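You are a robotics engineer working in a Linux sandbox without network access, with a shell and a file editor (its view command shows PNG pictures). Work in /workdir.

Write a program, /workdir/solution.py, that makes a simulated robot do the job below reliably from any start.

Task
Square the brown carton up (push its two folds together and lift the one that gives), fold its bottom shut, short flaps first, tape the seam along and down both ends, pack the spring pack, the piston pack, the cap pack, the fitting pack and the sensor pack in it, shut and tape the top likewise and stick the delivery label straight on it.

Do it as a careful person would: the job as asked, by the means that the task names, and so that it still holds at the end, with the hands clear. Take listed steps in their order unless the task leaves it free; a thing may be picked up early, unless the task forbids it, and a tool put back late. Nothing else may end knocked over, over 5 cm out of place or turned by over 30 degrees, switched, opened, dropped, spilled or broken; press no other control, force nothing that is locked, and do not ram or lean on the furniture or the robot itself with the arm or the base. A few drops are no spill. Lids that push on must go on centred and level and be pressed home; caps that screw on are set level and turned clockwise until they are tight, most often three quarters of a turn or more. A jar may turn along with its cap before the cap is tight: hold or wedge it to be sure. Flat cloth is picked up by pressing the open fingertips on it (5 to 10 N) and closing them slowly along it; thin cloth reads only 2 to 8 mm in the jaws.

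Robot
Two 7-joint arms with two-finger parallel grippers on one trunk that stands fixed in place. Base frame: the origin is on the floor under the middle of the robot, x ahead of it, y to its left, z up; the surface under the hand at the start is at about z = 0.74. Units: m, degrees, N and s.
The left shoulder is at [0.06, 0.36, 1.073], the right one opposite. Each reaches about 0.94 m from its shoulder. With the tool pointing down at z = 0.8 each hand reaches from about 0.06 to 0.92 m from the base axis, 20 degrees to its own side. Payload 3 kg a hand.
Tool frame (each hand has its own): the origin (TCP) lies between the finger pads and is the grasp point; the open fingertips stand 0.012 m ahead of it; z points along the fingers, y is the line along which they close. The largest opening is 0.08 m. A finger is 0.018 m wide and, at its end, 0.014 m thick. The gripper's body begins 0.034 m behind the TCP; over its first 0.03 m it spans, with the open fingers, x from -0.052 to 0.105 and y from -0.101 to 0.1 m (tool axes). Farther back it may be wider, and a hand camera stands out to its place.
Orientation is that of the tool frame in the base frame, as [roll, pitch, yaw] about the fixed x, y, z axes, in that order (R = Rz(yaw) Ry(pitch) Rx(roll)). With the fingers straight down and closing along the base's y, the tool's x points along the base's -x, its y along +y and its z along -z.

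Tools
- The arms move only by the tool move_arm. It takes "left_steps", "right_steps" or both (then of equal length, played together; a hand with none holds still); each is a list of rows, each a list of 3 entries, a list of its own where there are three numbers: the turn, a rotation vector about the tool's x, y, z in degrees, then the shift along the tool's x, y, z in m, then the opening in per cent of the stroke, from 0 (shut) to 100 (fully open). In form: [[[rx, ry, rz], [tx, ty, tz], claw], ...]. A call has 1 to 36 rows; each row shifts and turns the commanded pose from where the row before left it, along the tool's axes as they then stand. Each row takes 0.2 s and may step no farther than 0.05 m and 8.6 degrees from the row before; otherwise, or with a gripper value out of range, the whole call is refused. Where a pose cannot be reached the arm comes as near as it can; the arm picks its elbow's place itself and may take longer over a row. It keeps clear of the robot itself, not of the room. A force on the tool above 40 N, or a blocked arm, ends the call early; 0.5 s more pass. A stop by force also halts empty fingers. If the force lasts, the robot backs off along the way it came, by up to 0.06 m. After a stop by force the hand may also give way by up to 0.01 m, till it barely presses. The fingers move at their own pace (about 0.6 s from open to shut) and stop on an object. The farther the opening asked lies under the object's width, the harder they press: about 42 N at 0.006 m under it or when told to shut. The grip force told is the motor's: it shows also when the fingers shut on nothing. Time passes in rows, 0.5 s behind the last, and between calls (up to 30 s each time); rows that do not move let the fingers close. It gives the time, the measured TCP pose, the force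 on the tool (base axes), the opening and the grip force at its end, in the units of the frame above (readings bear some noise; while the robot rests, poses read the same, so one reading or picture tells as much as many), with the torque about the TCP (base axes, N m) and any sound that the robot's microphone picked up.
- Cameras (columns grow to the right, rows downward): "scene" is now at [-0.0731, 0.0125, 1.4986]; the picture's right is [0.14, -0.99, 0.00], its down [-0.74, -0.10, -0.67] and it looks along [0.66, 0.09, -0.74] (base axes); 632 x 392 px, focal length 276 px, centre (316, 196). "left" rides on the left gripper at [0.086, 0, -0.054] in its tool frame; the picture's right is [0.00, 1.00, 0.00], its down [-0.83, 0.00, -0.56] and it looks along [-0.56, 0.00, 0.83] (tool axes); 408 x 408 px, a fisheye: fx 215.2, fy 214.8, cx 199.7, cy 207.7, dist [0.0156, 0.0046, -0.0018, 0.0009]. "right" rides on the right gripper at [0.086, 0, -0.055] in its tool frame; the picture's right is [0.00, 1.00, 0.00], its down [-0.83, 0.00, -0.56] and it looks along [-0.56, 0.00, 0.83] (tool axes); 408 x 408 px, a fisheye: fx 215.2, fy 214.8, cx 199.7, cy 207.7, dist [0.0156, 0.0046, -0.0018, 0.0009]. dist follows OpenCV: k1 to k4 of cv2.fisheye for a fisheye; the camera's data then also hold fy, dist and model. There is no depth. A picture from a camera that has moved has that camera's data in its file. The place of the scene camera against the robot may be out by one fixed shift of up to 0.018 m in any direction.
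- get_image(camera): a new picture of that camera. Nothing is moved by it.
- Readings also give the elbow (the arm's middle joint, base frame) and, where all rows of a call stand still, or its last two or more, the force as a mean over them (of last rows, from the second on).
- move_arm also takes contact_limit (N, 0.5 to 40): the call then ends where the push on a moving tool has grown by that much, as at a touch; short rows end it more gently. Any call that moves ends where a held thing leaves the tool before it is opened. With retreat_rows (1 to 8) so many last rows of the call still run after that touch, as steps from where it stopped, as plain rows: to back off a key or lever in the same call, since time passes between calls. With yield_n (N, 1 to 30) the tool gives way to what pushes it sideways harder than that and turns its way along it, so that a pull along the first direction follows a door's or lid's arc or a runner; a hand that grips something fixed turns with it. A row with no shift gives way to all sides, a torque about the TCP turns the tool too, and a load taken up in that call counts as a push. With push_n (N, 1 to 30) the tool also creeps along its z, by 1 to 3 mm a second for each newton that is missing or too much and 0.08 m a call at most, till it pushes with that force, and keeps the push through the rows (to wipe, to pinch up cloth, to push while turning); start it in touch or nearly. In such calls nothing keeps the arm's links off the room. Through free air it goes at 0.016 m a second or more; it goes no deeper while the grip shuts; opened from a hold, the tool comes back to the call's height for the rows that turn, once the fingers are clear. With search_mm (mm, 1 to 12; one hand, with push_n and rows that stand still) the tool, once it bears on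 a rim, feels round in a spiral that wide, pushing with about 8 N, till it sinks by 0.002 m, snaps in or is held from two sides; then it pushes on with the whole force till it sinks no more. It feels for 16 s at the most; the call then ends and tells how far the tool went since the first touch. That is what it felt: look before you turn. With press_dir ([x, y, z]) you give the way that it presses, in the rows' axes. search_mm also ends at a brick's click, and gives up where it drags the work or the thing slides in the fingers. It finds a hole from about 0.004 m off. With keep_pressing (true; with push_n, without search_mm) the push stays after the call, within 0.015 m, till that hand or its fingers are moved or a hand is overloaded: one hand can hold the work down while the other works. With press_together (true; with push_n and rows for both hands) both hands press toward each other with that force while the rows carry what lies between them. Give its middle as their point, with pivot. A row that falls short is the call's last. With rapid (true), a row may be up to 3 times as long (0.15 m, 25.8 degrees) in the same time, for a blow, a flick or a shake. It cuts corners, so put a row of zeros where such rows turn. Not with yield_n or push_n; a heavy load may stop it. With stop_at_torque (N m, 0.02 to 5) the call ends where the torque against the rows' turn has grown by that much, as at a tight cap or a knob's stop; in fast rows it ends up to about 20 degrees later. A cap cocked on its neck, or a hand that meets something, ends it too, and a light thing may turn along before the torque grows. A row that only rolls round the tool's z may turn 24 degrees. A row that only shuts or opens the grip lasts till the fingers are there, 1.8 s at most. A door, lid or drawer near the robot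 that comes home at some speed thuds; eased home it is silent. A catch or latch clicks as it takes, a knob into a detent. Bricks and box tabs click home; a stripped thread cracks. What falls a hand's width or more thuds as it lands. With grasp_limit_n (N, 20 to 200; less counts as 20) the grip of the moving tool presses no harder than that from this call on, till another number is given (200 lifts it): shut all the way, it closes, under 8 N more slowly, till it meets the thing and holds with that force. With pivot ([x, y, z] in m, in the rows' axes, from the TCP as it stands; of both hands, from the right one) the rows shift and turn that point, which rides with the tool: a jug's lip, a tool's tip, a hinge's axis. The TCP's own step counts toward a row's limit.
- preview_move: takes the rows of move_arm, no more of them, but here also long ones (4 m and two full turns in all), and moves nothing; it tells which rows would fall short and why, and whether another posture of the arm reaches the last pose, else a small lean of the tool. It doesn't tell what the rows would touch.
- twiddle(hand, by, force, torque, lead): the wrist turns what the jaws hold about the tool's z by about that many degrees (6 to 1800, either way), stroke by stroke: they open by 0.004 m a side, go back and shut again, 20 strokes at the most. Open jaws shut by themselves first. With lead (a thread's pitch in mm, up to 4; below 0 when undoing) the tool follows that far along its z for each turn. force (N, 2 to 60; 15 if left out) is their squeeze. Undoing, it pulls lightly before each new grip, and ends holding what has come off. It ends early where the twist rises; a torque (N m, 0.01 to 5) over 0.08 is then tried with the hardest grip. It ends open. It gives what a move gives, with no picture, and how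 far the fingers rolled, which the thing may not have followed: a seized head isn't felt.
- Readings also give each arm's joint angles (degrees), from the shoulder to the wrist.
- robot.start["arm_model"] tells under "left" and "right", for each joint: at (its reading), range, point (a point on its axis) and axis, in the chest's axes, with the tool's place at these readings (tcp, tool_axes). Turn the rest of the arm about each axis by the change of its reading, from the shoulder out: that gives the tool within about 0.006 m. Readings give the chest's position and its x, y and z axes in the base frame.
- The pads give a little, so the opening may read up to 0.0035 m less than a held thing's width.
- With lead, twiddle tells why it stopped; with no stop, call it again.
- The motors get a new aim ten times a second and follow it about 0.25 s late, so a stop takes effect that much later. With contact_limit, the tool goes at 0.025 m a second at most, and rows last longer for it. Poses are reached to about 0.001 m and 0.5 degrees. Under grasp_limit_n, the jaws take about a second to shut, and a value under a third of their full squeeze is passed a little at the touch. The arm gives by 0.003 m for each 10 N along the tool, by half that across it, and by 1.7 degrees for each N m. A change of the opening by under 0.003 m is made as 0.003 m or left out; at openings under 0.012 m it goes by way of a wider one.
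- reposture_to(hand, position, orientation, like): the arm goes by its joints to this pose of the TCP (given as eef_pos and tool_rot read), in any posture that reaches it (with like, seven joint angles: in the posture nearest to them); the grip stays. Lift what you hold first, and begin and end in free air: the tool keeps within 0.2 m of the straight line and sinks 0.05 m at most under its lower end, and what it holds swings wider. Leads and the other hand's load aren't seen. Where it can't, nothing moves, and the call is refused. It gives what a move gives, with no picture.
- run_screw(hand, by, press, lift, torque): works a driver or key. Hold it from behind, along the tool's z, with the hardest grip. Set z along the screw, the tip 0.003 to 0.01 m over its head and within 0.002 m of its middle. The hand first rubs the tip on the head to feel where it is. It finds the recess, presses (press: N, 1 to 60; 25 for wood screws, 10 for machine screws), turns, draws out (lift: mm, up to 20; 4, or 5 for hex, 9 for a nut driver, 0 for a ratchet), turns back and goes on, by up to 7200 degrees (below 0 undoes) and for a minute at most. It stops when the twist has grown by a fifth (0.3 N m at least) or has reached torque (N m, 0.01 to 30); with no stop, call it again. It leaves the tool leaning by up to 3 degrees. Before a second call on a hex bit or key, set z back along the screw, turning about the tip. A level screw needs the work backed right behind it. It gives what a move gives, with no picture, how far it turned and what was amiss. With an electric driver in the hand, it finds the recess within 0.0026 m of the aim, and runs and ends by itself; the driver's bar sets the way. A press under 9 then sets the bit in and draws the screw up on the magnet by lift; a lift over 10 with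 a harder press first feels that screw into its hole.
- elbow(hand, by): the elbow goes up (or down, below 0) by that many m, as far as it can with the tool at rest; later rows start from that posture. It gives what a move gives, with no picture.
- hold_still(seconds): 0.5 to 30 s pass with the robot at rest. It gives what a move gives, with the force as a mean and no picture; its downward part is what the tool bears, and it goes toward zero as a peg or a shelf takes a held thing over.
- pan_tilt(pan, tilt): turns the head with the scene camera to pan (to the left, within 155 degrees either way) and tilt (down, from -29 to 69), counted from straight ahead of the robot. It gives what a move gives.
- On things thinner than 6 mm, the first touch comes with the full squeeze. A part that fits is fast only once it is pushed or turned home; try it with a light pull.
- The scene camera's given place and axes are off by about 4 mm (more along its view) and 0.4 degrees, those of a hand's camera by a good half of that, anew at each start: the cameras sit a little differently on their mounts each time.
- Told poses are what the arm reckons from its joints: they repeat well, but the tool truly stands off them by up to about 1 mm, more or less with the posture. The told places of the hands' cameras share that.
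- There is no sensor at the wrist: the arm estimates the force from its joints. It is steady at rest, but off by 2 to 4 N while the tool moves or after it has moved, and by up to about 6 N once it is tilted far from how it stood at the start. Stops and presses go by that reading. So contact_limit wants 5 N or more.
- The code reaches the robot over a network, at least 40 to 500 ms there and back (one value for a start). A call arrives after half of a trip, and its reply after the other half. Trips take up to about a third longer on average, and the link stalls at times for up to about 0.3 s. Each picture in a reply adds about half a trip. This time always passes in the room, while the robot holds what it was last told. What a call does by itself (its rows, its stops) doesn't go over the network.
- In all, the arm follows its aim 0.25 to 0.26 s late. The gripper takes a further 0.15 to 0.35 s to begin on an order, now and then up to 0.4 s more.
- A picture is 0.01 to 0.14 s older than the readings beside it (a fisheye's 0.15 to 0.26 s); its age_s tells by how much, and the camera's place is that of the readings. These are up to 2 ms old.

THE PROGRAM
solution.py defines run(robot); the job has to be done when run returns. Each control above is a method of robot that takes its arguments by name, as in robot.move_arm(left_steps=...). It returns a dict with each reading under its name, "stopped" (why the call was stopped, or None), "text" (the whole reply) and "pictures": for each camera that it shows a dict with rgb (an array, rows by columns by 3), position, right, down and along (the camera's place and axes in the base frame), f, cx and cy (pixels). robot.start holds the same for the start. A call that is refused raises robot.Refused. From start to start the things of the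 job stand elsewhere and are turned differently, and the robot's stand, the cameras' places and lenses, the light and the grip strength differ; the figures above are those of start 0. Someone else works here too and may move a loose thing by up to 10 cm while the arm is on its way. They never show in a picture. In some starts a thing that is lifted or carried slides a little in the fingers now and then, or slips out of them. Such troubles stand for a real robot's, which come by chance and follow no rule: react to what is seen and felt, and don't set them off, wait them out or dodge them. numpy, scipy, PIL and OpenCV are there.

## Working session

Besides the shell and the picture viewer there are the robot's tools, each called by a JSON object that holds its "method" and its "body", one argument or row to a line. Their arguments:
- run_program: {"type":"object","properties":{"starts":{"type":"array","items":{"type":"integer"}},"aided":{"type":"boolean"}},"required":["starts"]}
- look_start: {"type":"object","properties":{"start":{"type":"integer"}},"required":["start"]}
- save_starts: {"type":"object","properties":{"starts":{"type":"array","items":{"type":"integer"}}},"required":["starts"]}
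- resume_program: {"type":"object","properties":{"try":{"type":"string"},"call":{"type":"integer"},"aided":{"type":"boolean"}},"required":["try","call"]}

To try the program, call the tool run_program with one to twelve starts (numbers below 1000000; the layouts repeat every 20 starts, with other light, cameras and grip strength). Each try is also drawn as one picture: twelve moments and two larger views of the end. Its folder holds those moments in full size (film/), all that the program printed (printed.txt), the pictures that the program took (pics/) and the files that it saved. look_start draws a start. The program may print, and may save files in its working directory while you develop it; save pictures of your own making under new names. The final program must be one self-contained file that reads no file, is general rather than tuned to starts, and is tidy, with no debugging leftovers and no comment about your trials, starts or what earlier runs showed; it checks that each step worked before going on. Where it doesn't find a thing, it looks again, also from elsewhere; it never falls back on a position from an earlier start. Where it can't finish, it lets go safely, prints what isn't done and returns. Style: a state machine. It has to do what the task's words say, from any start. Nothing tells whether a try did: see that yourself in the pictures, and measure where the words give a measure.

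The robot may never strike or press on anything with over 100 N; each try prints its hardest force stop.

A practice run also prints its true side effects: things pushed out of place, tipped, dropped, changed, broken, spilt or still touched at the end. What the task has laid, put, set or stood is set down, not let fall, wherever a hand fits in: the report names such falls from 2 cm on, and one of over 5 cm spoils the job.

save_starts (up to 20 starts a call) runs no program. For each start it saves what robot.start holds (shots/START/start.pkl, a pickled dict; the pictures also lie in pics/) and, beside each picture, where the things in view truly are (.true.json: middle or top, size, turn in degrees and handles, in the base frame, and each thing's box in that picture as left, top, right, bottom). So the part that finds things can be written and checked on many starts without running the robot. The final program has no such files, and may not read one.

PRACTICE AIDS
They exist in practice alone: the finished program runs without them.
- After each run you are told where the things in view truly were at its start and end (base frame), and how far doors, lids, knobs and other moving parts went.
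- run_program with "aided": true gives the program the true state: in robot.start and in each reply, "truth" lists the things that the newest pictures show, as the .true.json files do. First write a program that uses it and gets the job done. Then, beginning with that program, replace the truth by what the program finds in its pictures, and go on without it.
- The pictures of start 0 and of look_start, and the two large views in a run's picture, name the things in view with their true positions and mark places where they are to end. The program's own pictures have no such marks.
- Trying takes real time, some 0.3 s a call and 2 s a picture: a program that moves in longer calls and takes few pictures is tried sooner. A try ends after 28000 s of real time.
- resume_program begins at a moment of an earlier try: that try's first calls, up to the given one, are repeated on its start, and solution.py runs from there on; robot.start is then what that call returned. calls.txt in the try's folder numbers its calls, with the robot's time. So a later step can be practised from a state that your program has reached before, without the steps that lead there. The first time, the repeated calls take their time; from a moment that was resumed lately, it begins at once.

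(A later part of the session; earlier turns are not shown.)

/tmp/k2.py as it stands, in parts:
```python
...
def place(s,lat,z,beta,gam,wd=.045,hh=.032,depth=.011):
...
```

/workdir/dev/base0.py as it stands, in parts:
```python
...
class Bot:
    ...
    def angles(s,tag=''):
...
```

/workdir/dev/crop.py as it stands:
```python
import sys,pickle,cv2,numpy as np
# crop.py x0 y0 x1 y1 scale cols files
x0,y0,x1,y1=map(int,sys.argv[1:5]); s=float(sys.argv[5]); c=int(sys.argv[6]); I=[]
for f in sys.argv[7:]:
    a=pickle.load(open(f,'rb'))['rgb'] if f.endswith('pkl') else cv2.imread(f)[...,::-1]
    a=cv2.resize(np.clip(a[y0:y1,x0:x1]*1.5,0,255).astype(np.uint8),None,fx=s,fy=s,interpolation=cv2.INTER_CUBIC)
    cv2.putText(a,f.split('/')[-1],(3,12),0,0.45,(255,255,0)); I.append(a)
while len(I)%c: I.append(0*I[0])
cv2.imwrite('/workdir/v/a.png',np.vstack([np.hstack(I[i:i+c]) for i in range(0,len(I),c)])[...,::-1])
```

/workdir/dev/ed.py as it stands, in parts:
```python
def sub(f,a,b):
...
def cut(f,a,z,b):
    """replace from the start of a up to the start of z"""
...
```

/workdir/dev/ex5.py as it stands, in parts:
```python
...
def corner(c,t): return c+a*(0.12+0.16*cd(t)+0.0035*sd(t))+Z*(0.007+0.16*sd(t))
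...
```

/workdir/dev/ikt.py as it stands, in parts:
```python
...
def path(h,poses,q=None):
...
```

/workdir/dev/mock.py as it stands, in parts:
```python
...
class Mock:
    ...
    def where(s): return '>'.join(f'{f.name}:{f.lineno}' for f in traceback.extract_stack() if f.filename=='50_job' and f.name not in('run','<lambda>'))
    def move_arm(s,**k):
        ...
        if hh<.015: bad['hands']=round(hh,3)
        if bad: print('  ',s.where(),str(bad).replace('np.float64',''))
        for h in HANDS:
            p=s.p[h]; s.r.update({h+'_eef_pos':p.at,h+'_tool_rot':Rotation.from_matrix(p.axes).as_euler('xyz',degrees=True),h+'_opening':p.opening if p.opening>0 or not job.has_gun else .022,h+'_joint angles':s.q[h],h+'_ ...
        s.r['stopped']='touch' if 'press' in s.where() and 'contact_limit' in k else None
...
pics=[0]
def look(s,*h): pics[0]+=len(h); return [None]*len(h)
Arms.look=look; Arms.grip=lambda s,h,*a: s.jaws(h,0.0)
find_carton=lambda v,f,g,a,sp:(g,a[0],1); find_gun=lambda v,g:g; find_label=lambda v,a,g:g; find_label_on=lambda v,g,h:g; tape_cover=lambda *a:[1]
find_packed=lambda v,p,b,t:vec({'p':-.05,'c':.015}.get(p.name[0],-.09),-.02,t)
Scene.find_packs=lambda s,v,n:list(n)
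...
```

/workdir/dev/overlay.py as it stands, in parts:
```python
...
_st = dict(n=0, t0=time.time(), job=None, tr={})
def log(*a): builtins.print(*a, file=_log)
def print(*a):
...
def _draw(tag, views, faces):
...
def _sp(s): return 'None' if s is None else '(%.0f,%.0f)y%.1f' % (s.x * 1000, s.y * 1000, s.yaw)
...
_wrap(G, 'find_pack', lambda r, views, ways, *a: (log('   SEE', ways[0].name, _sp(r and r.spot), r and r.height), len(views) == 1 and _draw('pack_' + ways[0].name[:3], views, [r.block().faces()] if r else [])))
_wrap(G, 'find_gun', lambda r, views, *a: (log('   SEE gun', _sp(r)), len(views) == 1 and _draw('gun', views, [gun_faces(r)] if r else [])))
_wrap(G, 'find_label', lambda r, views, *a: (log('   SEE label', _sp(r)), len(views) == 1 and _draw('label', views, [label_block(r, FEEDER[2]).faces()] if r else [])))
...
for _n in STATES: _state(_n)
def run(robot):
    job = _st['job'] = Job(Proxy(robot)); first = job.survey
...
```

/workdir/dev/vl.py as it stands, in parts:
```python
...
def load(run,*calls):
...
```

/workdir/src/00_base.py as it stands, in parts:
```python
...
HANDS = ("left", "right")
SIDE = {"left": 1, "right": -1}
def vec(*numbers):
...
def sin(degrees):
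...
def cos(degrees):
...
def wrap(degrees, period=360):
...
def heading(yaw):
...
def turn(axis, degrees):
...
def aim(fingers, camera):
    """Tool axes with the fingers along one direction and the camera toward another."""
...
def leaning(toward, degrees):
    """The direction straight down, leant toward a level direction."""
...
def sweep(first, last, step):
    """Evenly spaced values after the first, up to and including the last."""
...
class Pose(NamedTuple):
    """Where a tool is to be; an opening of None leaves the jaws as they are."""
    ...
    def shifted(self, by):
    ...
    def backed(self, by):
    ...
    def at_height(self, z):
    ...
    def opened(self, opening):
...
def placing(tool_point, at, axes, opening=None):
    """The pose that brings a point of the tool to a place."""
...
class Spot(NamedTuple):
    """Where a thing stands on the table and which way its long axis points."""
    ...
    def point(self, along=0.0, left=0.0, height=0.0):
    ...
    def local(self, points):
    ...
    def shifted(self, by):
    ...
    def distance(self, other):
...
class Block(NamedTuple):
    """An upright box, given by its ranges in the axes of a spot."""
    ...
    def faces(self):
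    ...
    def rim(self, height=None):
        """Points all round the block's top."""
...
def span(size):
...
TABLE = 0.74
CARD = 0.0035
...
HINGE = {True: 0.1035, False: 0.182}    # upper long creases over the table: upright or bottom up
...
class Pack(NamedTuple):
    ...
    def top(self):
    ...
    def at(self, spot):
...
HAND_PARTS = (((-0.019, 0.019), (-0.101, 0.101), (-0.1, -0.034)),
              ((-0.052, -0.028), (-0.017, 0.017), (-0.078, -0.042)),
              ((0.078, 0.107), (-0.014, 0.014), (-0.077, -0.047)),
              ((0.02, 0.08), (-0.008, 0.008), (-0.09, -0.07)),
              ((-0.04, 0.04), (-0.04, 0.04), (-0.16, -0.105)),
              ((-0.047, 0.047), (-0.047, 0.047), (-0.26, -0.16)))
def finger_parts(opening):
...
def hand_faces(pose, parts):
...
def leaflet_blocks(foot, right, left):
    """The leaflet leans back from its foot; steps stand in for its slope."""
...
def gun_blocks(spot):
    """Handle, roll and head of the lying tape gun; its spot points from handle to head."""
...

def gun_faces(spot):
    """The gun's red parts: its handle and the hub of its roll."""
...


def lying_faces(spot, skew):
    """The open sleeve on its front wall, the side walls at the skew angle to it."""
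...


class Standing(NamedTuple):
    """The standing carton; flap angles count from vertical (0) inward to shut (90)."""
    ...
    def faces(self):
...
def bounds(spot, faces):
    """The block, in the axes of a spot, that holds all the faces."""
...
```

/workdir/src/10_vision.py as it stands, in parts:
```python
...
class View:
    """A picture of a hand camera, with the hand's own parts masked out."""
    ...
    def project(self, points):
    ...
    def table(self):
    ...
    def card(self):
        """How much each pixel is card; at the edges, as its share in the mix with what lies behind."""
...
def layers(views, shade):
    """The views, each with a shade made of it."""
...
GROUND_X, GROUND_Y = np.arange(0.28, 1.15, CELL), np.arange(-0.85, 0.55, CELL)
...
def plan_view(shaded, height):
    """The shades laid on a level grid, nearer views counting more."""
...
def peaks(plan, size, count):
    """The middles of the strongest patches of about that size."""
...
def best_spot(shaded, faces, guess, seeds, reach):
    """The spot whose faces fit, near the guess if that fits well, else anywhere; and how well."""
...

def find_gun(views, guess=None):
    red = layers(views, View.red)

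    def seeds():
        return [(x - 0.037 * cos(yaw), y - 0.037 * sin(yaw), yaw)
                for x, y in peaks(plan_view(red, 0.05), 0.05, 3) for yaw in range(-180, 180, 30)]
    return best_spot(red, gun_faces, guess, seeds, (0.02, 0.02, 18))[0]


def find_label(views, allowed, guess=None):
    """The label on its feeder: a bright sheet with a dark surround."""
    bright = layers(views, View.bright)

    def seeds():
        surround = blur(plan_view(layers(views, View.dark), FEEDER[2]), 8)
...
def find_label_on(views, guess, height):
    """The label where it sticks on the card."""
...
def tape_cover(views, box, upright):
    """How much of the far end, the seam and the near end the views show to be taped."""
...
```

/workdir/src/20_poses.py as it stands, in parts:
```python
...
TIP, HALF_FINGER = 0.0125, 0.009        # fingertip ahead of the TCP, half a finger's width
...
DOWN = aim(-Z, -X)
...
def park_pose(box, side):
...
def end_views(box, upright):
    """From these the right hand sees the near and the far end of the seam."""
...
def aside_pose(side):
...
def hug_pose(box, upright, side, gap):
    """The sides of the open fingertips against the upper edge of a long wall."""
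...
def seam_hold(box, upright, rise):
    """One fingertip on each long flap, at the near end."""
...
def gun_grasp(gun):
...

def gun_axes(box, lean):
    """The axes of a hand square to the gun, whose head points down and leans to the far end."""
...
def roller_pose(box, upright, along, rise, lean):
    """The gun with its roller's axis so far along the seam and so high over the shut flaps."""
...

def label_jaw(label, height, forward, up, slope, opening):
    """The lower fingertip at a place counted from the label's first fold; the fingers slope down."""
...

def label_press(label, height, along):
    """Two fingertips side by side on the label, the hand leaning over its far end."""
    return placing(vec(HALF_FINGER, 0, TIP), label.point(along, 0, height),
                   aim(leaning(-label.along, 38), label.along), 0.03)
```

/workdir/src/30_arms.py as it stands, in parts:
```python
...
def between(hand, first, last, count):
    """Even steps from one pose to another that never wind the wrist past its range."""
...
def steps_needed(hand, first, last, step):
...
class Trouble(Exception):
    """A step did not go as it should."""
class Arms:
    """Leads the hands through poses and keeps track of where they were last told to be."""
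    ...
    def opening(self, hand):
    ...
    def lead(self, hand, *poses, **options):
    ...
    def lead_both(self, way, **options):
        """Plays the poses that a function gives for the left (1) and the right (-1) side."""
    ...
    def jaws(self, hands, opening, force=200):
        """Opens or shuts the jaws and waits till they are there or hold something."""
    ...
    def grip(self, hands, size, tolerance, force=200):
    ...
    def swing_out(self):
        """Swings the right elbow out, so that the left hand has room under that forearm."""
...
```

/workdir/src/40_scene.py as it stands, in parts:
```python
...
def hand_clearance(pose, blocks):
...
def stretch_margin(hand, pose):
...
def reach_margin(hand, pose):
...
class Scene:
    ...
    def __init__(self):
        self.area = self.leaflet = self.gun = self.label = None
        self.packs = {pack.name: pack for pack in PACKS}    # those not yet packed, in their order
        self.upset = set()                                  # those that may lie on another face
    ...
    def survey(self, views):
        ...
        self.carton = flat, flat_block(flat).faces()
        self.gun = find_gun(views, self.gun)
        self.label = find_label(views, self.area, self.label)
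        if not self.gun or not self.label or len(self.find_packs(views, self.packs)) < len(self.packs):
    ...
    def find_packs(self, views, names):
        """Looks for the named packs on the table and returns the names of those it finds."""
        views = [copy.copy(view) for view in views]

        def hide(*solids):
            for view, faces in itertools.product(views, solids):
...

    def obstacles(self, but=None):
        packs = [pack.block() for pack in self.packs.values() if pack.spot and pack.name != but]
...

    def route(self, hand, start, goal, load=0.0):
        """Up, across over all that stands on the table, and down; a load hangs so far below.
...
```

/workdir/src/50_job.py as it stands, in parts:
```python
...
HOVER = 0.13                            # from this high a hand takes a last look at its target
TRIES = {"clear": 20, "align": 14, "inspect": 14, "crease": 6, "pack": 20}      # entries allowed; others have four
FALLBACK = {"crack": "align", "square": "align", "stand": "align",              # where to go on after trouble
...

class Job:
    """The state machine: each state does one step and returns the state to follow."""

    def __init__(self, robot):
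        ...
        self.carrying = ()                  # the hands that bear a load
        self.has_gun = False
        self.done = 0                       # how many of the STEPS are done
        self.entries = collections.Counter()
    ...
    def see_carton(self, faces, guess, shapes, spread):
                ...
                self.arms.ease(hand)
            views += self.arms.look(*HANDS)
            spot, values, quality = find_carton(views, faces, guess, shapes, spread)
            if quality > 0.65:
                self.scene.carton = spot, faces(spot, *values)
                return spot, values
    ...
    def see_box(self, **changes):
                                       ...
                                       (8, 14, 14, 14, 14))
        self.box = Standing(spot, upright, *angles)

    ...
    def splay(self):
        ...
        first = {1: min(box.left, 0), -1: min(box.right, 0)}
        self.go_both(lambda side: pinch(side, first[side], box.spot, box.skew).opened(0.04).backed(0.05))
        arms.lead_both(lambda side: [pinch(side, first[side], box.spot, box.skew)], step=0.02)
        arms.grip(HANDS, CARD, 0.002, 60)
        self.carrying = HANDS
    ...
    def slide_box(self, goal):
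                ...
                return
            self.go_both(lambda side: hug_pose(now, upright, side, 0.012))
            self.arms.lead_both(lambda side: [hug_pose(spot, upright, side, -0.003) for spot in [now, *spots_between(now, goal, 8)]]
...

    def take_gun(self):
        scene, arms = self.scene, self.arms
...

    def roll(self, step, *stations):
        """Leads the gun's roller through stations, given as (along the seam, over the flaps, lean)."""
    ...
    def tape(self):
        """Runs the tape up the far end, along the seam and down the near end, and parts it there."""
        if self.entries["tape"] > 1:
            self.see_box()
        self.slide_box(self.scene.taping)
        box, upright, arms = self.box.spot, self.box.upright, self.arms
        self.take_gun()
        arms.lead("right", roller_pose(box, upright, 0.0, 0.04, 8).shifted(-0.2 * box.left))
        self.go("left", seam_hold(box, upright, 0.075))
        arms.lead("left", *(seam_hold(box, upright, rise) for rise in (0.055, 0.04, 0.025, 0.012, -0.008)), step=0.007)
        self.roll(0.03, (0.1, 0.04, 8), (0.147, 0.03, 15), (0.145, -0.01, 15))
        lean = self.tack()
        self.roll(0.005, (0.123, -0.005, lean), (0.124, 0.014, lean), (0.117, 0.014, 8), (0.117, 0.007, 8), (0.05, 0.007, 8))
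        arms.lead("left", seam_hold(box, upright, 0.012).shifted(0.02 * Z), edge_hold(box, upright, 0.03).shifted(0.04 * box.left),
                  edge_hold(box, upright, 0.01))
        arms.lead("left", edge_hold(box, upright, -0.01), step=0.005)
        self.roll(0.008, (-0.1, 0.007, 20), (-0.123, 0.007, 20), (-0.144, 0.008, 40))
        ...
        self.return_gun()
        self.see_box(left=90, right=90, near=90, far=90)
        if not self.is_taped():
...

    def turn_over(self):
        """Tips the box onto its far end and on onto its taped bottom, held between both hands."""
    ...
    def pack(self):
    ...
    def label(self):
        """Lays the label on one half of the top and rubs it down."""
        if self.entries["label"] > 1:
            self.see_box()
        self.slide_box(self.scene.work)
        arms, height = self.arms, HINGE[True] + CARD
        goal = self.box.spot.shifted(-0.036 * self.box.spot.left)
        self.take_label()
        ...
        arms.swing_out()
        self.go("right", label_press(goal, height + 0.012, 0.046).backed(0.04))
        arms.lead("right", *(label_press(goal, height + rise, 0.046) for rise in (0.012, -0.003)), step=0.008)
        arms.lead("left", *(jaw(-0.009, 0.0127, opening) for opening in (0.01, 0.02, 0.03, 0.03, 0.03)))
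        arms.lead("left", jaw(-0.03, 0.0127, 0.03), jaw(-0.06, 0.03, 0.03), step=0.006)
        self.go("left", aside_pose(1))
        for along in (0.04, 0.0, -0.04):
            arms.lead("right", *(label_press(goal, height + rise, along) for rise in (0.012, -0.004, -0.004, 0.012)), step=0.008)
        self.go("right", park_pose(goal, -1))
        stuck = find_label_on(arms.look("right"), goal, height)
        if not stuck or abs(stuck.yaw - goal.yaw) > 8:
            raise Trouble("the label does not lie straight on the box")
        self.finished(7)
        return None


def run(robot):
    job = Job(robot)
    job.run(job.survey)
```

```bash
cd /workdir && python3 dev/crop.py 2>&1 | tail -1; python3 dev/mont.py /tmp/m.jpg 0.6 2 runs/069_start31/f207_trouble.jpg runs/069_start31/f216_carton.jpg runs/069_start21/f431_tape.jpg runs/069_start21/f48*_trouble.jpg; ls runs/069_start21/f4[2-9]*
```

```text
ValueError: not enough values to unpack (expected 4, got 0)
runs/069_start21/f424_carton.jpg
runs/069_start21/f432_tape.jpg
runs/069_start21/f435_trouble.jpg
runs/069_start21/f443_carton.jpg
runs/069_start21/f446_trouble.jpg
runs/069_start21/f454_carton.jpg
runs/069_start21/f460_carton.jpg
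runs/069_start21/f463_label.jpg
runs/069_start21/f482_trouble.jpg
runs/069_start21/f496_carton.jpg
runs/069_start21/f499_label.jpgTraceback (most recent call last):
  File "/workdir/dev/mont.py", line 8, in <module>
    ims=[load(f) for f in fs]
         ~~~~^^^
  File "/workdir/dev/mont.py", line 5, in load
    return Image.open(f).convert('RGB')
           ~~~~~~~~~~^^^
    fp = builtins.open(filename, "rb")
FileNotFoundError: [Errno 2] No such file or directory: 'runs/069_start21/f431_tape.jpg'
```

```bash
cd /workdir && python3 - <<'E'
import cv2,pickle,numpy as np,glob
ims=[]
for f in ['v216r','v219r','v222r','v181r']:
    p=pickle.load(open(f'runs/069_start31/{f}.pkl','rb'))[0]; ims.append(cv2.resize(cv2.imdecode(p['rgb'],1)[:340,:,::-1],None,fx=1.6,fy=1.6,interpolation=cv2.INTER_CUBIC))
cv2.imwrite('/tmp/m.jpg',np.clip(np.vstack([np.hstack(ims[:2]),np.hstack(ims[2:])])*1.3,0,255).astype(np.uint8))
E
```

```text
(no output)
```

View /tmp/m.jpg

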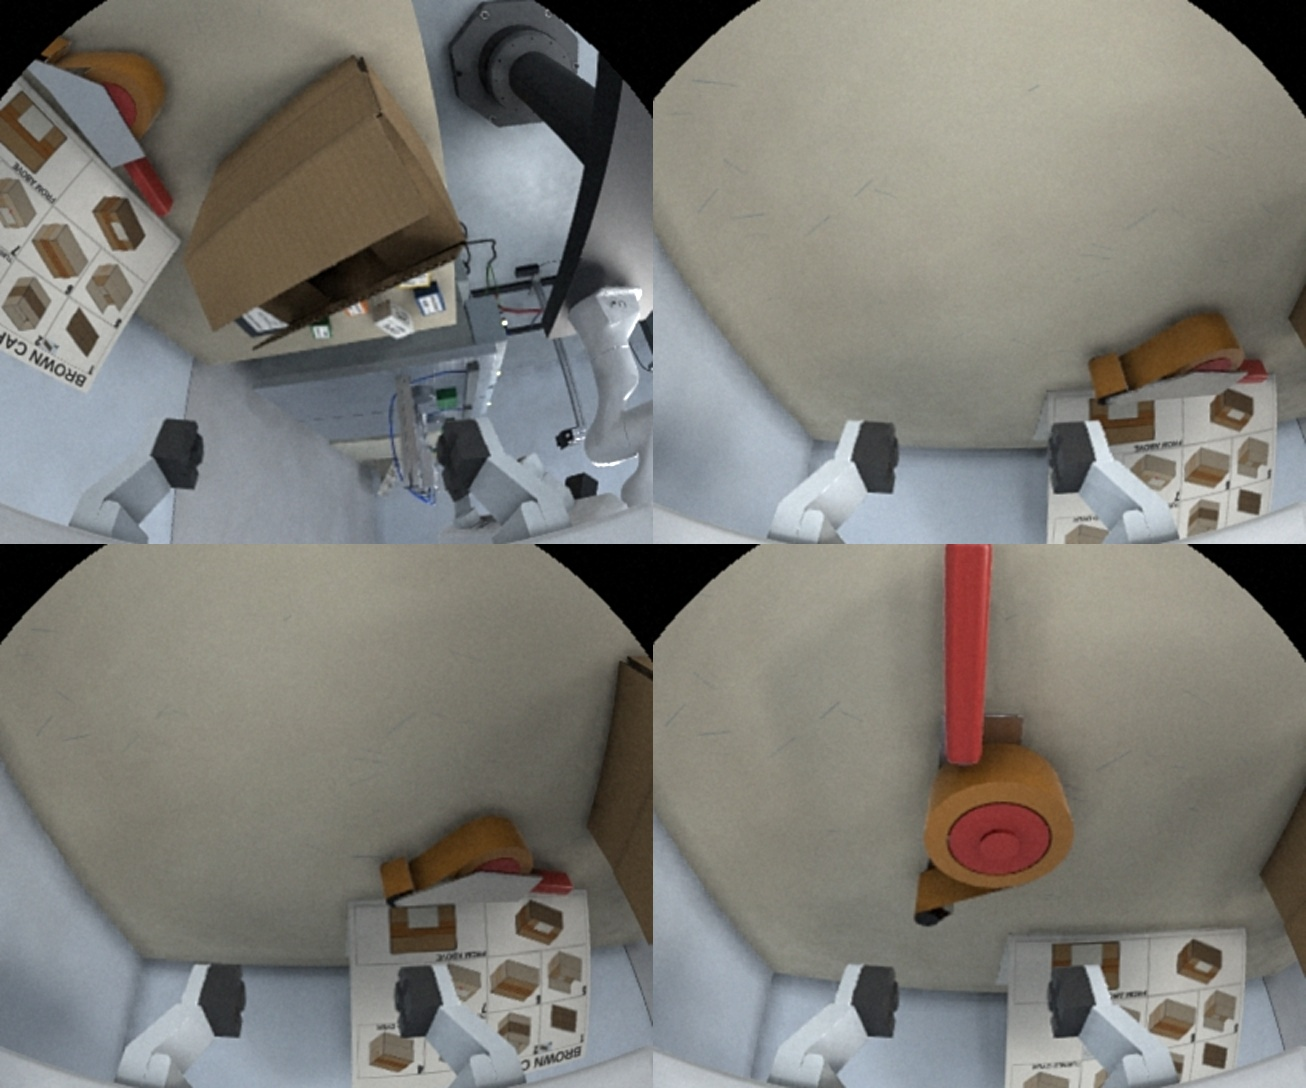

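```bash
cd /workdir && cat dev/vl.py; cat > /tmp/g.py <<'E'
exec(open('/workdir/dev/vl.py').read())
v=load('069_start31',216); print(len(v))
s=Spot(.799,-.362,-100)
ims=[]
for view in v[-1:]:
  for h in (.054,.04):
    u,w=np.meshgrid(np.arange(-.18,.18,.0004),np.arange(.1,-.1,-.0004))
    P=s.point()+u[...,None]*s.along+w[...,None]*s.left+h*Z
    im=cv2.remap(view.picture['rgb'],view.project(P).astype(np.float32),None,cv2.INTER_CUBIC)
    im=np.clip(im*1.4,0,255).astype(np.uint8)
    for k in range(-15,16,5): cv2.line(im,(int((k/100+.18)/.0004),0),(int((k/100+.18)/.0004),500),(0,255,255),1)
    for k in range(-5,6,5): cv2.line(im,(0,int((.1-k/100)/.0004)),(900,int((.1-k/100)/.0004)),(0,255,255),1)
    ims.append(im)
cv2.imwrite('/tmp/m.jpg',np.vstack(ims)[...,::-1])
E
python3 /tmp/g.py
```

```text
import sys,glob,pickle,time
for f in ('00_base','10_vision','20_poses','30_arms','40_scene','50_job'): exec(compile(open(f'/workdir/src/{f}.py').read(),f,'exec'))
np.set_printoptions(linewidth=250,suppress=True,precision=3)
def _rich(o):
    if isinstance(o, tuple) and len(o) == 3 and isinstance(o[0], str) and o[0] == '@': return globals()[o[1]](*[_rich(x) for x in o[2]])
    if isinstance(o, (tuple, list)): return type(o)(_rich(x) for x in o)
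    if type(o) is dict: return {k: _rich(v) for k, v in o.items()}
    return o
def load(run,*calls):
    out=[]
    for c in calls:
        for f in sorted(glob.glob(f'/workdir/runs/{run}/v{c:03d}?.pkl')):
            pic,poses,cast=pickle.load(open(f,'rb')); me,other=_rich(poses)
            v=View(dict(pic,rgb=cv2.imdecode(pic['rgb'],1)),me); v.hide(hand_faces(other,HAND_PARTS)); out.append(v.balance(cast))
    return out
def snap(run,c): return _rich(pickle.load(open(f'/workdir/runs/{run}/snap{c:03d}.pkl','rb')))
def draw(path,views,faces,k=1.5):
    ims=[]
    for view in views:
        im=cv2.resize(np.clip(view.picture['rgb']*1.25*(0.6+0.4*view.free[...,None]),0,255).astype(np.uint8),None,fx=k,fy=k,interpolation=cv2.INTER_CUBIC)
        for f in faces:
            for o in view.project(np.concatenate([f[:,:,None],edge_points(f,6)],2)).reshape(len(f),-1,2):
                cv2.polylines(im,[np.round((o*k+(k-1)/2)*16).astype(np.int32)],True,(0,255,255),1,cv2.LINE_AA,4)
        ims.append(im[:int(374*k)])
    cv2.imwrite(path,np.hstack(ims)[...,::-1])
def sp(s): return 'None' if s is None else '(%.0f,%.0f)y%.1f'%(s.x*1000,s.y*1000,s.yaw)
2
```

View /tmp/m.jpg

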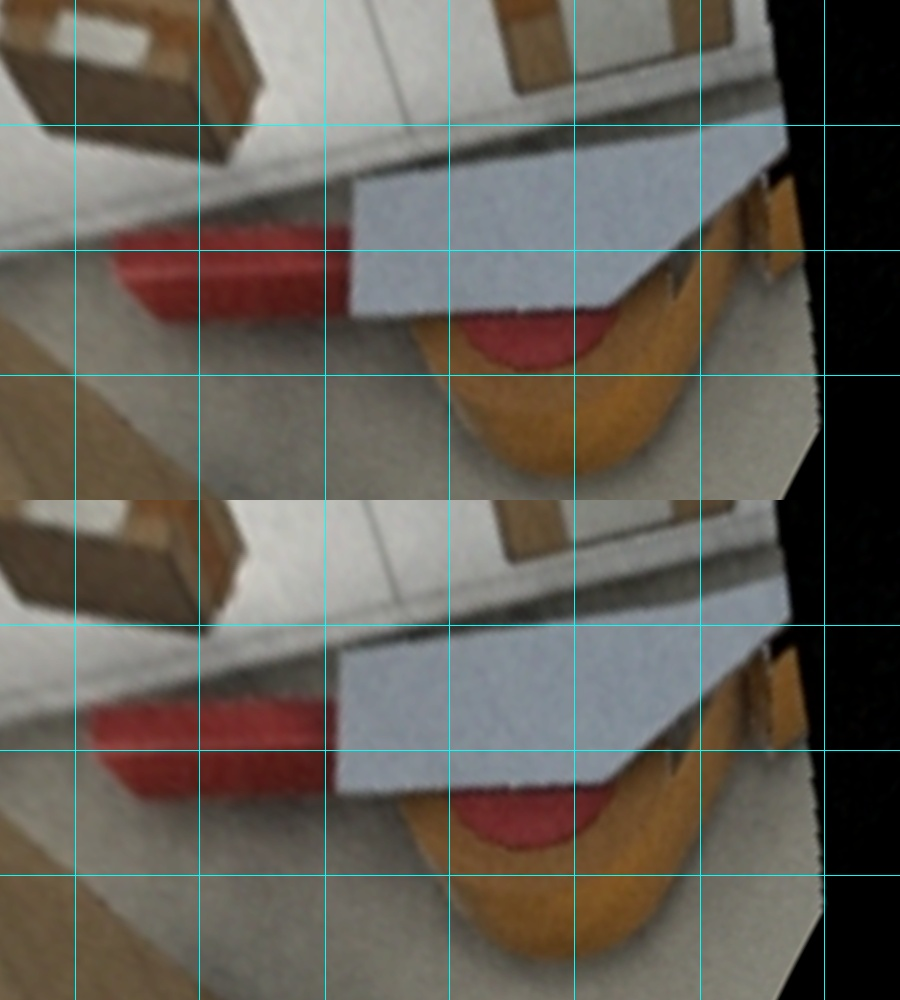

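```bash
cd /workdir && python3 - <<'E'
import sys; sys.path.insert(0,'dev')
from ed import *
cut('base','def gun_faces(spot):','def lying_faces(','''def gun_faces(spot, side=1):
    """The gun's red parts, its handle and its roll's hub; flipped (side -1), its plate hides much of them."""
    if side > 0:
        ring = [spot.point(0.037 + 0.03 * cos(a), 0.01 + 0.03 * sin(a), 0.057) for a in range(0, 360, 30)]
        handle = gun_blocks(spot)[0].faces()
    else:
        ring = [spot.point(0.037 + 0.035 * cos(a), -0.01 - 0.035 * sin(a), 0.052) for a in np.linspace(20, 160, 12)]
        handle = Block(spot, (-0.1535, -0.045), (0.005, 0.027), (0.011, 0.041)).faces()
        handle[..., 2] += 0.07 * spot.local(handle)[..., 0]
    return np.vstack([handle, [[ring[i], ring[i + 1], ring[10 - i], ring[11 - i]] for i in range(5)]])


''')
cut('vision','def find_gun(views','def find_label(','''def find_gun(views, guess=None):
    """The gun's spot, or None, and which side is up: the hub (1) or the plate (-1)."""
    red = layers(views, View.red)

    def attempt(side):
        def seeds():
            return [(x - along * cos(yaw), y - along * sin(yaw), yaw) for x, y in peaks(plan_view(red, 0.04), 0.05, 3)
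                    for yaw in range(-180, 180, 30) for along in (0.037, -0.1)]
        return *best_spot(red, lambda s: gun_faces(s, side), guess, seeds, (0.02, 0.02, 18)), side
    best = attempt(1)
    return (best if best[1] > 0.85 else max(best, attempt(-1), key=lambda f: f[1]))[::2]


''')
sub('poses','''def gun_axes(box, lean):''','''def gun_end_grasp(gun, side, toward):
    """Jaws on the end of the handle, the camera toward the head (1) or away from it (-1)."""
    return Pose(gun.point(-0.135, -0.016 * side, 0.029 if side > 0 else 0.018), aim(-Z, toward * gun.along), 0.045)


def gun_press(gun, side, azimuth):
    """Shut fingertips on the middle of the roll."""
    return Pose(gun.point(0.037, 0.01 * side, 0.056), aim(-Z, heading(azimuth)), 0.0).backed(TIP)


def skimming(pose):
    """The pose at the height at which the held gun just clears the table."""
    lying = gun_grasp(Spot(0, 0, 0))
    corners = (np.vstack([block.rim(h) for block in gun_blocks(Spot(0, 0, 0)) for h in block.height]) - lying.at) @ lying.axes
    return pose.at_height(TABLE + 0.025 - (corners @ pose.axes[2]).min())


def gun_axes(box, lean):''')
cut('poses','def label_press(',None,'''def label_press(label, height, along):
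    """Two fingertips side by side on the label, the hand leaning over its far right corner."""
    outward = heading(label.yaw - 35)
    return placing(vec(HALF_FINGER, 0, TIP), label.point(along, 0, height), aim(leaning(-outward, 38), outward), 0.012)
''')
sub('scene','''        self.gun = find_gun(views, self.gun)
''','''        self.gun = find_gun(views, self.gun)[0]
''')
sub('scene','''        self.area = self.leaflet = self.gun = self.label = None
''','''        self.area = self.leaflet = self.label = None
        self.gun = None                                     # where it belongs
''')
sub('scene','''    def route(self''','''    def gun_margins(self, pose):
        """How well the right hand gets to a pose at the gun, between the wall and the other things."""
        edge = GROUND_Y[self.area.any(0)].min()
        wall = Block(Spot(0.5, edge, 0), span(2), (-1, -0.01), (0, 1))
        yield reach_margin("right", pose)
        yield reach_margin("right", pose.at_height(1.07))
        yield hand_clearance(pose, [wall, bounds(*self.carton)] + leaflet_blocks(*self.leaflet))

    def gun_end(self, gun, side):
        """Which way the camera points to take the gun by its end, and the margin for that."""
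        return safest((-1, 1), lambda toward: self.gun_margins(gun_end_grasp(gun, side, toward)), lambda t: 0, 0.02)

    def gun_drag(self, gun, side):
        """The pose and the shift that draw the gun into the open."""
        def margins(shift):
            yield self.table_margin(gun.point(0.02)[None] + shift) - 0.05
            yield self.gun_end(gun.shifted(shift), side)[1]
        shifts = [self.gun.point() + vec(x, y, 0) - gun.point() for x in (-0.08, -0.04, 0, 0.04) for y in (-0.12, -0.06, 0, 0.06)]
        shift = safest(shifts, margins, np.linalg.norm, 0.04)[0]
        poses = [gun_press(gun, side, azimuth) for azimuth in range(0, 360, 30)]
        pose, margin = safest(poses, lambda p: (*self.gun_margins(p), *self.gun_margins(p.shifted(shift))),
                              lambda p: p.axes[0, 0], 0.02)
        if margin < 0:
            raise Trouble("the hand cannot get at the tape gun")
        return pose, shift

    def route(self''')
sub('scene','''        views = [copy.copy(view) for view in views]

        def hide(*solids):''','''        views = [copy.copy(view) for view in views]

        def hide(*solids):''')
sub('job','''            views += self.arms.look(*HANDS)
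            spot, values, quality''','''            views += self.arms.look(*HANDS)
            for view, block in itertools.product(views[-2:], self.scene.clutter()):
                view.hide(block.faces(), 0)
            spot, values, quality''')
sub('scene','''    def obstacles(self, but=None):''','''    def clutter(self):
        """What might be taken for card."""
        return [pack.block() for pack in self.packs.values() if pack.spot and pack.colour[0] > 0] + list(gun_blocks(self.gun))

    def obstacles(self, but=None):''')
sub('job','''self.box = Standing(spot, upright, *angles)''','''self.box = Standing(spot, upright, angles[0], *np.clip(angles[1:], -90, 90))''')
sub('job','''.opened(0.04).backed(0.05))
        arms.lead_both(lambda side: [pinch(side, first[side], box.spot, box.skew)], step=0.02)
''','''.opened(0.05).backed(0.045))
        if arms.lead_both(lambda side: [pinch(side, first[side], box.spot, box.skew)], contact_limit=12):
            raise Trouble("the fingers met the edge of a long flap")
''')
sub('job','''            self.go_both(lambda side: hug_pose(now, upright, side, 0.012))''','''            self.arms.swing_out()
            self.go_both(lambda side: hug_pose(now, upright, side, 0.012))''')
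cut('job','''    def take_gun(self):''','''    def roll(self''','''    def see_gun(self):
        """Looks for the gun at its place and all round; returns its spot and which side is up."""
        home, views = self.scene.gun, []
        for offset in ((0, 0, 0.17), (-0.03, -0.03, 0.33), (0.12, 0.03, 0.3), (0.03, 0.25, 0.34)):
            self.go("right", gun_grasp(home).opened(0.05).shifted(vec(*offset)))
            views += self.arms.look("right")
            gun, side = find_gun(views, home)
            if gun and (side < 0 or gun.distance(home) > 0.04):
                above = Pose(gun.point(-0.05, 0, 0.28), DOWN)
                self.go("right", above.shifted(min(0, stretch_margin("right", above) - 0.02) * X))
                views += self.arms.look("right")
                gun, side = find_gun(views, gun)
            if gun:
                return gun, side
        raise Trouble("the tape gun was not found")

    def take_handle(self, pose, force):
        arms = self.arms
        self.go("right", pose.shifted(0.04 * Z))
        if arms.lead("right", pose, contact_limit=10):
            raise Trouble("the fingers met something on their way to the tape gun")
        arms.grip(["right"], 0.022, 0.003, force)

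    def take_gun(self, gun):
        self.take_handle(gun_grasp(gun).opened(0.05), 200)
        self.has_gun = True
        self.arms.lead("right", skimming(gun_grasp(gun)), step=0.005)

    def skim(self, goal):
        """Takes the gun to a pose, keeping it close to the table."""
        start = self.arms.aims["right"]
        way = between("right", start, goal, steps_needed("right", start, goal, 0.02))
        self.arms.lead("right", *map(skimming, way))

    def beside_box(self):
        return roller_pose(self.box.spot, self.box.upright, 0.0, 0.04, 8).shifted(-0.2 * self.box.spot.left)

    def return_gun(self):
        """Brings the gun, if the hand still holds it, back to its place."""
        arms, held, self.has_gun = self.arms, self.has_gun, False
        if held and arms.opening("right") > 0.012:
            if arms.aims["right"].at[2] > skimming(arms.aims["right"]).at[2] + 0.005:
                arms.lead("right", arms.aims["right"].at_height(self.beside_box().at[2] + 0.02), self.beside_box(),
                          skimming(self.beside_box()), step=0.03)
            pose = gun_grasp(self.scene.gun)
            self.skim(pose)
            arms.lead("right", pose.shifted(-0.002 * Z), contact_limit=9)
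            arms.jaws(["right"], 0.05)
            arms.lead("right", pose.shifted(HOVER * Z))

    def relay_gun(self, gun, side, toward):
        """Lets the gun swing down from a light grip on its end, and lays it in its place, head first."""
        arms, home = self.arms, self.scene.gun
        self.take_handle(gun_end_grasp(gun, side, toward), 20)
        self.carrying = ("right",)
        arms.lead("right", arms.aims["right"].at_height(TABLE + 0.325), step=0.012)
        goal = gun_end_grasp(home, 1, toward * side).opened(None)
        hanging = Pose(goal.at + 0.165 * home.along, turn(home.left, -35) @ goal.axes)
        self.go("right", hanging.at_height(TABLE + 0.325), 0.3)
        arms.lead("right", hanging.at_height(TABLE + 0.25), contact_limit=6)
        length = arms.aims["right"].at[2] - TABLE - 0.001
        arms.lead("right", *(hanging.shifted(-length * sin(angle) * home.along).at_height(TABLE + length * cos(angle) + 0.029 * sin(angle))
                             for angle in sweep(0, 34, 3)), goal.shifted(0.001 * Z), step=0.012)
        arms.jaws(["right"], 0.05)
        self.carrying = ()
        arms.lead("right", goal.shifted(HOVER * Z))

    def restore_gun(self):
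        """Brings a gun that has slipped from the fingers back to its place, a step each time."""
        scene, arms = self.scene, self.arms
        gun, side = self.see_gun()
        if scene.gun_in_place(gun, side):
            return self.check_seam
        toward, margin = scene.gun_end(gun, side)
        if side > 0 and min(scene.gun_margins(gun_grasp(gun).opened(0.05))) > 0.01:
            self.take_gun(gun)
            self.return_gun()
        elif margin > 0.008:
            self.relay_gun(gun, side, toward)
        else:
            pose, shift = scene.gun_drag(gun, side)
            self.go("right", pose.shifted(0.03 * Z))
            pose = self.press("right", pose)
            arms.lead("right", pose.shifted(shift), pose.shifted(shift + 0.05 * Z), step=0.01)
        return self.restore_gun

''')
sub('scene','''    def gun_margins(self''','''    def gun_in_place(self, gun, side):
        return side > 0 and gun.distance(self.gun) < 0.03 and abs(wrap(gun.yaw - self.gun.yaw)) < 15

    def gun_margins(self''')
cut('job','''        if self.entries["tape"] > 1:''','''        self.roll(0.03, (0.1''','''        self.slide_box(self.scene.taping)
        box, upright, arms = self.box.spot, self.box.upright, self.arms
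        gun, side = self.see_gun()
        if not self.scene.gun_in_place(gun, side):
            return self.restore_gun
        arms.swing_out()
        self.go("left", seam_hold(box, upright, 0.075))
        arms.lead("left", *(seam_hold(box, upright, rise) for rise in (0.055, 0.04, 0.025, 0.012, -0.008)), step=0.007)
        self.take_gun(gun)
        self.skim(self.beside_box())
        arms.lead("right", self.beside_box(), step=0.03)
''')
cut('job','''        self.see_box(left=90, right=90, near=90, far=90)''','''    def turn_over(self):''','''        self.expect_box(left=90, right=90, near=90, far=90)
        return self.check_seam

    def check_seam(self):
        """Looks whether the tape holds the flaps shut and runs down both ends."""
        self.see_box()
        box, upright, views = self.box.spot, self.box.upright, []
        if min(self.box.left, self.box.right) < 70:
            return self.tape
        self.go("left", aside_pose(1))
        for pose in end_views(box, upright):
            self.go("right", pose)
            views += self.arms.look("right")
        self.go("right", park_pose(box, -1))
        if min(tape_cover(views, box, upright)) < 0.6:
            return self.tape
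        self.finished(6 if upright else 3)
        return self.label if upright else self.turn_over

''')
cut('job','''        arms.lead("left", jaw(-0.03, 0.0127, 0.03)''','''def run(robot):''','''        arms.lead("left", jaw(-0.03, 0.0127, 0.03), jaw(-0.06, 0.03, 0.03), step=0.006)
        arms.lead("left", jaw(-0.06, 0.04, 0.03).shifted(0.16 * goal.left))
        self.go("left", aside_pose(1))
        self.rub(goal, (0.035, 0.0, -0.035))
        return self.check_label

    def rub(self, label, places):
        height = HINGE[True] + CARD
        for along in places:
            self.arms.lead("right", *(label_press(label, height + rise, along) for rise in (0.012, -0.004, -0.004, 0.012)), step=0.008)
        self.rubbed = True

    def check_label(self):
        """Looks whether the label lies on the box, and straight."""
        self.see_box()
        goal = label_spot(self.box.spot)
        stuck = find_label_on(self.arms.look("right"), goal, HINGE[True] + CARD)
        if not stuck:
            return self.label
        if not self.rubbed:
            self.go_alone("right", label_press(stuck, HINGE[True] + 0.04, 0.035))
            self.rub(stuck, (0.035, 0.0, -0.035))
            return self.check_label
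        if abs(stuck.yaw - goal.yaw) < 8:
            self.finished(7)
        return None


''')
sub('job','''        if self.entries["label"] > 1:
            self.see_box()
''','')
sub('job','''goal = self.box.spot.shifted(-0.036 * self.box.spot.left)''','''goal = label_spot(self.box.spot)''')
sub('job','''label_press(goal, height + 0.012, 0.046)''','''label_press(goal, height + 0.012, 0.043)''')
sub('job','''label_press(goal, height + rise, 0.046)''','''label_press(goal, height + rise, 0.043)''')
sub('poses','''def label_jaw(''','''def label_spot(box):
    """The label belongs lengthwise on one half of the top."""
    return box.shifted(-0.036 * box.left)


def label_jaw(''')
sub('job','''        self.has_gun = False
        self.done''','''        self.has_gun = self.rubbed = False
        self.done''')
cut('job','TRIES = {','''

class Job''','''TRIES = {"clear": 20, "align": 14, "inspect": 14, "crease": 6, "pack": 20,      # entries allowed; others have four
         "tape": 6, "restore_gun": 16, "check_seam": 10}
FALLBACK = {"crack": "align", "square": "align", "stand": "align",              # where to go on after trouble
            "crease": "inspect", "shut": "inspect", "tape": "restore_gun", "label": "check_label"}
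''')
s=open('dev/overlay.py').read()
s=s.replace("log('   SEE gun', _sp(r)), len(views) == 1 and _draw('gun', views, [gun_faces(r)] if r else [])","log('   SEE gun', _sp(r[0]), r[1]), _st['n'] > 20 and _draw('gun', views[-2:], [gun_faces(*r)] if r[0] else [])")
open('dev/overlay.py','w').write(s)
s=open('dev/mock.py').read()
s=s.replace("find_gun=lambda v,g:g;","find_gun=lambda v,g:(g,1);").replace("return [None]*len(h)","return [type('V',(),{'hide':lambda *a:0})()]*len(h)").replace("find_packed=lambda v,p,b,t:vec({'p':-.05,'c':.015}.get(p.name[0],-.09),-.02,t)","find_packed=lambda v,p,b,t:None")
s=s.replace("Arms.look=look;","Arms.look=look; Arms.bear_down=lambda *a:0; Job.tack=lambda s:15;").replace("h+'_ft_force':(0,SIDE[h]*20,0) if 'roll_box' in s.where() else (0,0,0)","h+'_ft_force':(0,SIDE[h]*20,0) if 'roll_box' in s.where() else (0,0,5)")
open('dev/mock.py','w').write(s)
E
./build && timeout 550 python3 dev/mock.py 1 7 2>&1 | cut -c1-220 | tail -60
```

```text
['align', 'check_label', 'check_seam', 'clear', 'crack', 'crease', 'inspect', 'label', 'pack', 'restore_gun', 'shut', 'splay', 'square', 'stand', 'survey', 'tape', 'turn_over']
The job is done.
sim 859 calls 308 pics 78
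LAYOUT 7
   align:253>press:205 {'hitright': ((0.166), (0.738))}
   align:254 {'hitright': ((0.138), (0.738))}
   ease left splay:317>see_box:134>see_carton:107 [-33.  -0.  80. 117.   2.  38.  -4.]
      -> [ 25.  -0.  23. 117.   2.  38.  -3.] 0
   splay:332 {'armgap': ((0.177), 0)}
   ease right tape:520>slide_box:410 [  4. -33.  -3. 146.  22.  52. -60.]
      -> [-123.   52.  132.  146.  -27.   54.  -23.] 47
   tape:520>slide_box:412 {'armgap': ((0.179), 40)}
   ease right tape:520>slide_box:414>see_box:134>see_carton:107 [-110.   55.  120.  135.  -26.   67.  -51.]
      -> [ 22. -26. -25. 136.  16.  64. -85.] 13
   ease right tape:525 [  4.  -2. -26. 149.  20.  19. -46.]
      -> [-121.   20.   92.  148.  -29.   21.  -10.] 20
   tape:534 {'armgap': ((0.176), 28)}
   ease right turn_over:567>slide_box:410 [ -66.  -37.   48.  132.   51.   86. -113.]
      -> [-122.   42.  127.  136.  -10.   63.  -64.] 40
   turn_over:567>slide_box:412 {'armgap': ((0.179), 17)}
   ease right turn_over:567>slide_box:414>see_box:134>see_carton:107 [-124.   51.  132.  146.  -26.   54.  -24.]
      -> [ 20. -35. -18. 147.  10.  50. -52.] 13
   splay:327>go_both:66>travel:54 {'armgap': ((0.177), 2), 'hands': (0.009)}
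   splay:328 {'armgap': ((0.177), -8)}
   splay:330 {'armgap': ((0.177), -8)}
   splay:332 {'armgap': ((0.177), -8)}
   ease left inspect:348>see_box:134>see_carton:107 [138.   0. -90. 117.   2.  38.  -4.]
      -> [ 25.  -0.  23. 117.   2.  38.  -3.] 0
   ease right tape:520>slide_box:410 [ 31. -38. -27. 147.   1.  49. -45.]
      -> [-120.   54.  130.  145.  -31.   56.  -20.] 51
   tape:520>slide_box:412 {'armgap': ((0.179), 42)}
   ease right tape:520>slide_box:414>see_box:134>see_carton:107 [-110.   55.  120.  135.  -26.   67.  -51.]
      -> [ 22. -26. -25. 136.  16.  64. -85.] 13
   ease right tape:525 [  4.  -2. -26. 149.  20.  19. -46.]
      -> [-121.   20.   92.  148.  -29.   21.  -10.] 20
   ease right check_seam:549>see_box:134>see_carton:107 [-110.   55.  120.  135.  -26.   67.  -51.]
      -> [ 22. -26. -25. 136.  16.  64. -85.] 13
   ease right label:673>slide_box:410 [  9. -24. -13. 135.  21.  65. -90.]
      -> [-117.   47.  124.  135.  -17.   64.  -59.] 47
   label:673>slide_box:412 {'armgap': ((0.179), 26)}
   ease right label:673>slide_box:414>see_box:134>see_carton:107 [-123.   52.  131.  145.  -28.   54.  -22.]
      -> [ 20. -35. -18. 147.  10.  50. -52.] 13
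   label:676>take_label:667 {'hitleft': ((-0.001), (0.806))}
   ease left label:677 [ -77.   15.   83.  160.  -13.  -18. -107.]
      -> [ 50.  11. -55. 150. -68. -31. -48.] -9
   ease right label:683 [ -0. -17. -16. 132.  -5.  64. -14.]
      -> [-129.   35.  121.  130.  -31.   72.    7.] 35
   label:685 {'box': (-0.003), 'hands': (0.008)}
   label:686 {'box': (-0.003), 'hands': (0.009)}
   label:687 {'box': (-0.003), 'hands': (0.012)}
   label:688 {'box': (-0.003)}
   label:689>go:62>travel:54 {'box': (-0.003)}
   label:690>rub:696 {'box': (-0.004)}
   label:690>rub:696 {'box': (-0.0)}
   label:690>rub:696 {'box': (-0.0)}
   ease left check_label:701>see_box:134>see_carton:107 [128.  -0. -80. 117.   1.  38.  -3.]
      -> [ 25.  -0.  23. 117.   2.  38.  -3.] 0
   ease right check_label:701>see_box:134>see_carton:107 [-124.   51.  132.  146.  -26.   54.  -24.]
      -> [ 20. -35. -18. 147.  10.  50. -52.] 13
The job is done.
sim 848 calls 292 pics 74
```

```bash
cd /workdir && cat > /tmp/l.py <<'E'
exec(open('/workdir/dev/vl.py').read())
from scipy.spatial import cKDTree
sys.path.insert(0,'/workdir/dev'); from kin import ARM
def dense(o):
    f=hand_faces(Pose(vec(0,0,0),np.eye(3)),list(HAND_PARTS)+finger_parts(o)); g=np.linspace(0,1,14)
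    return np.vstack([(q[0]*(1-a)+q[1]*a)*(1-b)+(q[3]*(1-a)+q[2]*a)*b for q in f for a in g for b in g])
P=lambda p: dense(p.opening)@p.axes.T+p.at
for box in (Spot(.64,-.12,0),Spot(.64,-.2,0)):
  g=label_spot(box); h=HINGE[True]+CARD
  L=[label_jaw(g,h,-.009,.0127,55,o) for o in (0,.03)]
  for az in (0,-15,-25,-35):
    for lean in (38,45):
        out=heading(az); f=lambda r:placing(vec(HALF_FINGER,0,TIP),g.point(.043,0,h+r),aim(leaning(-out,lean),out),.012)
        R=f(-.003)
        print(box.y,az,lean,'gap',[round(cKDTree(P(l)).query(P(r))[0].min(),3) for l in L for r in (R,f(.012).backed(.04))],'stretch %.3f %.3f'%(stretch_margin('right',R),stretch_margin('right',f(.012).backed(.04))))
E
python3 /tmp/l.py | sed 's/np.float64//g'; grep -n "SURVEY" runs/069*/log.txt
```

```text
-0.12 0 38 gap [(0.02), (0.029), (0.015), (0.014)] stretch 0.015 -0.007
-0.12 0 45 gap [(0.029), (0.041), (0.026), (0.027)] stretch -0.006 -0.031
-0.12 -15 38 gap [(0.016), (0.025), (0.013), (0.01)] stretch 0.027 0.007
-0.12 -15 45 gap [(0.025), (0.036), (0.023), (0.022)] stretch 0.008 -0.015
-0.12 -25 38 gap [(0.014), (0.023), (0.012), (0.008)] stretch 0.039 0.021
-0.12 -25 45 gap [(0.023), (0.033), (0.02), (0.019)] stretch 0.021 0.001
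-0.12 -35 38 gap [(0.011), (0.02), (0.011), (0.005)] stretch 0.054 0.038
-0.12 -35 45 gap [(0.02), (0.029), (0.018), (0.016)] stretch 0.038 0.020
-0.2 0 38 gap [(0.02), (0.029), (0.015), (0.014)] stretch 0.032 0.009
-0.2 0 45 gap [(0.029), (0.041), (0.026), (0.027)] stretch 0.010 -0.015
-0.2 -15 38 gap [(0.016), (0.025), (0.013), (0.01)] stretch 0.041 0.020
-0.2 -15 45 gap [(0.025), (0.036), (0.023), (0.022)] stretch 0.021 -0.003
-0.2 -25 38 gap [(0.014), (0.023), (0.012), (0.008)] stretch 0.051 0.031
-0.2 -25 45 gap [(0.023), (0.033), (0.02), (0.019)] stretch 0.032 0.010
-0.2 -35 38 gap [(0.011), (0.02), (0.011), (0.005)] stretch 0.064 0.046
-0.2 -35 45 gap [(0.02), (0.029), (0.018), (0.016)] stretch 0.046 0.026
runs/069_start21/log.txt:17:   SURVEY True (972,-478,-58) (630,-260)y0.0 (640,-120)y0.0 (640,-200)y17.0
runs/069_start24/log.txt:17:   SURVEY True (904,-182,154) (590,-115)y0.0 (590,-180)y0.0 (600,-200)y21.0
runs/069_start27/log.txt:17:   SURVEY True (756,-442,-18) (560,-175)y8.0 (550,-200)y0.0 (540,-200)y27.0
runs/069_start31/log.txt:17:   SURVEY True (888,-562,-130) (580,-295)y0.0 (580,-180)y0.0 (600,-200)y21.0
```

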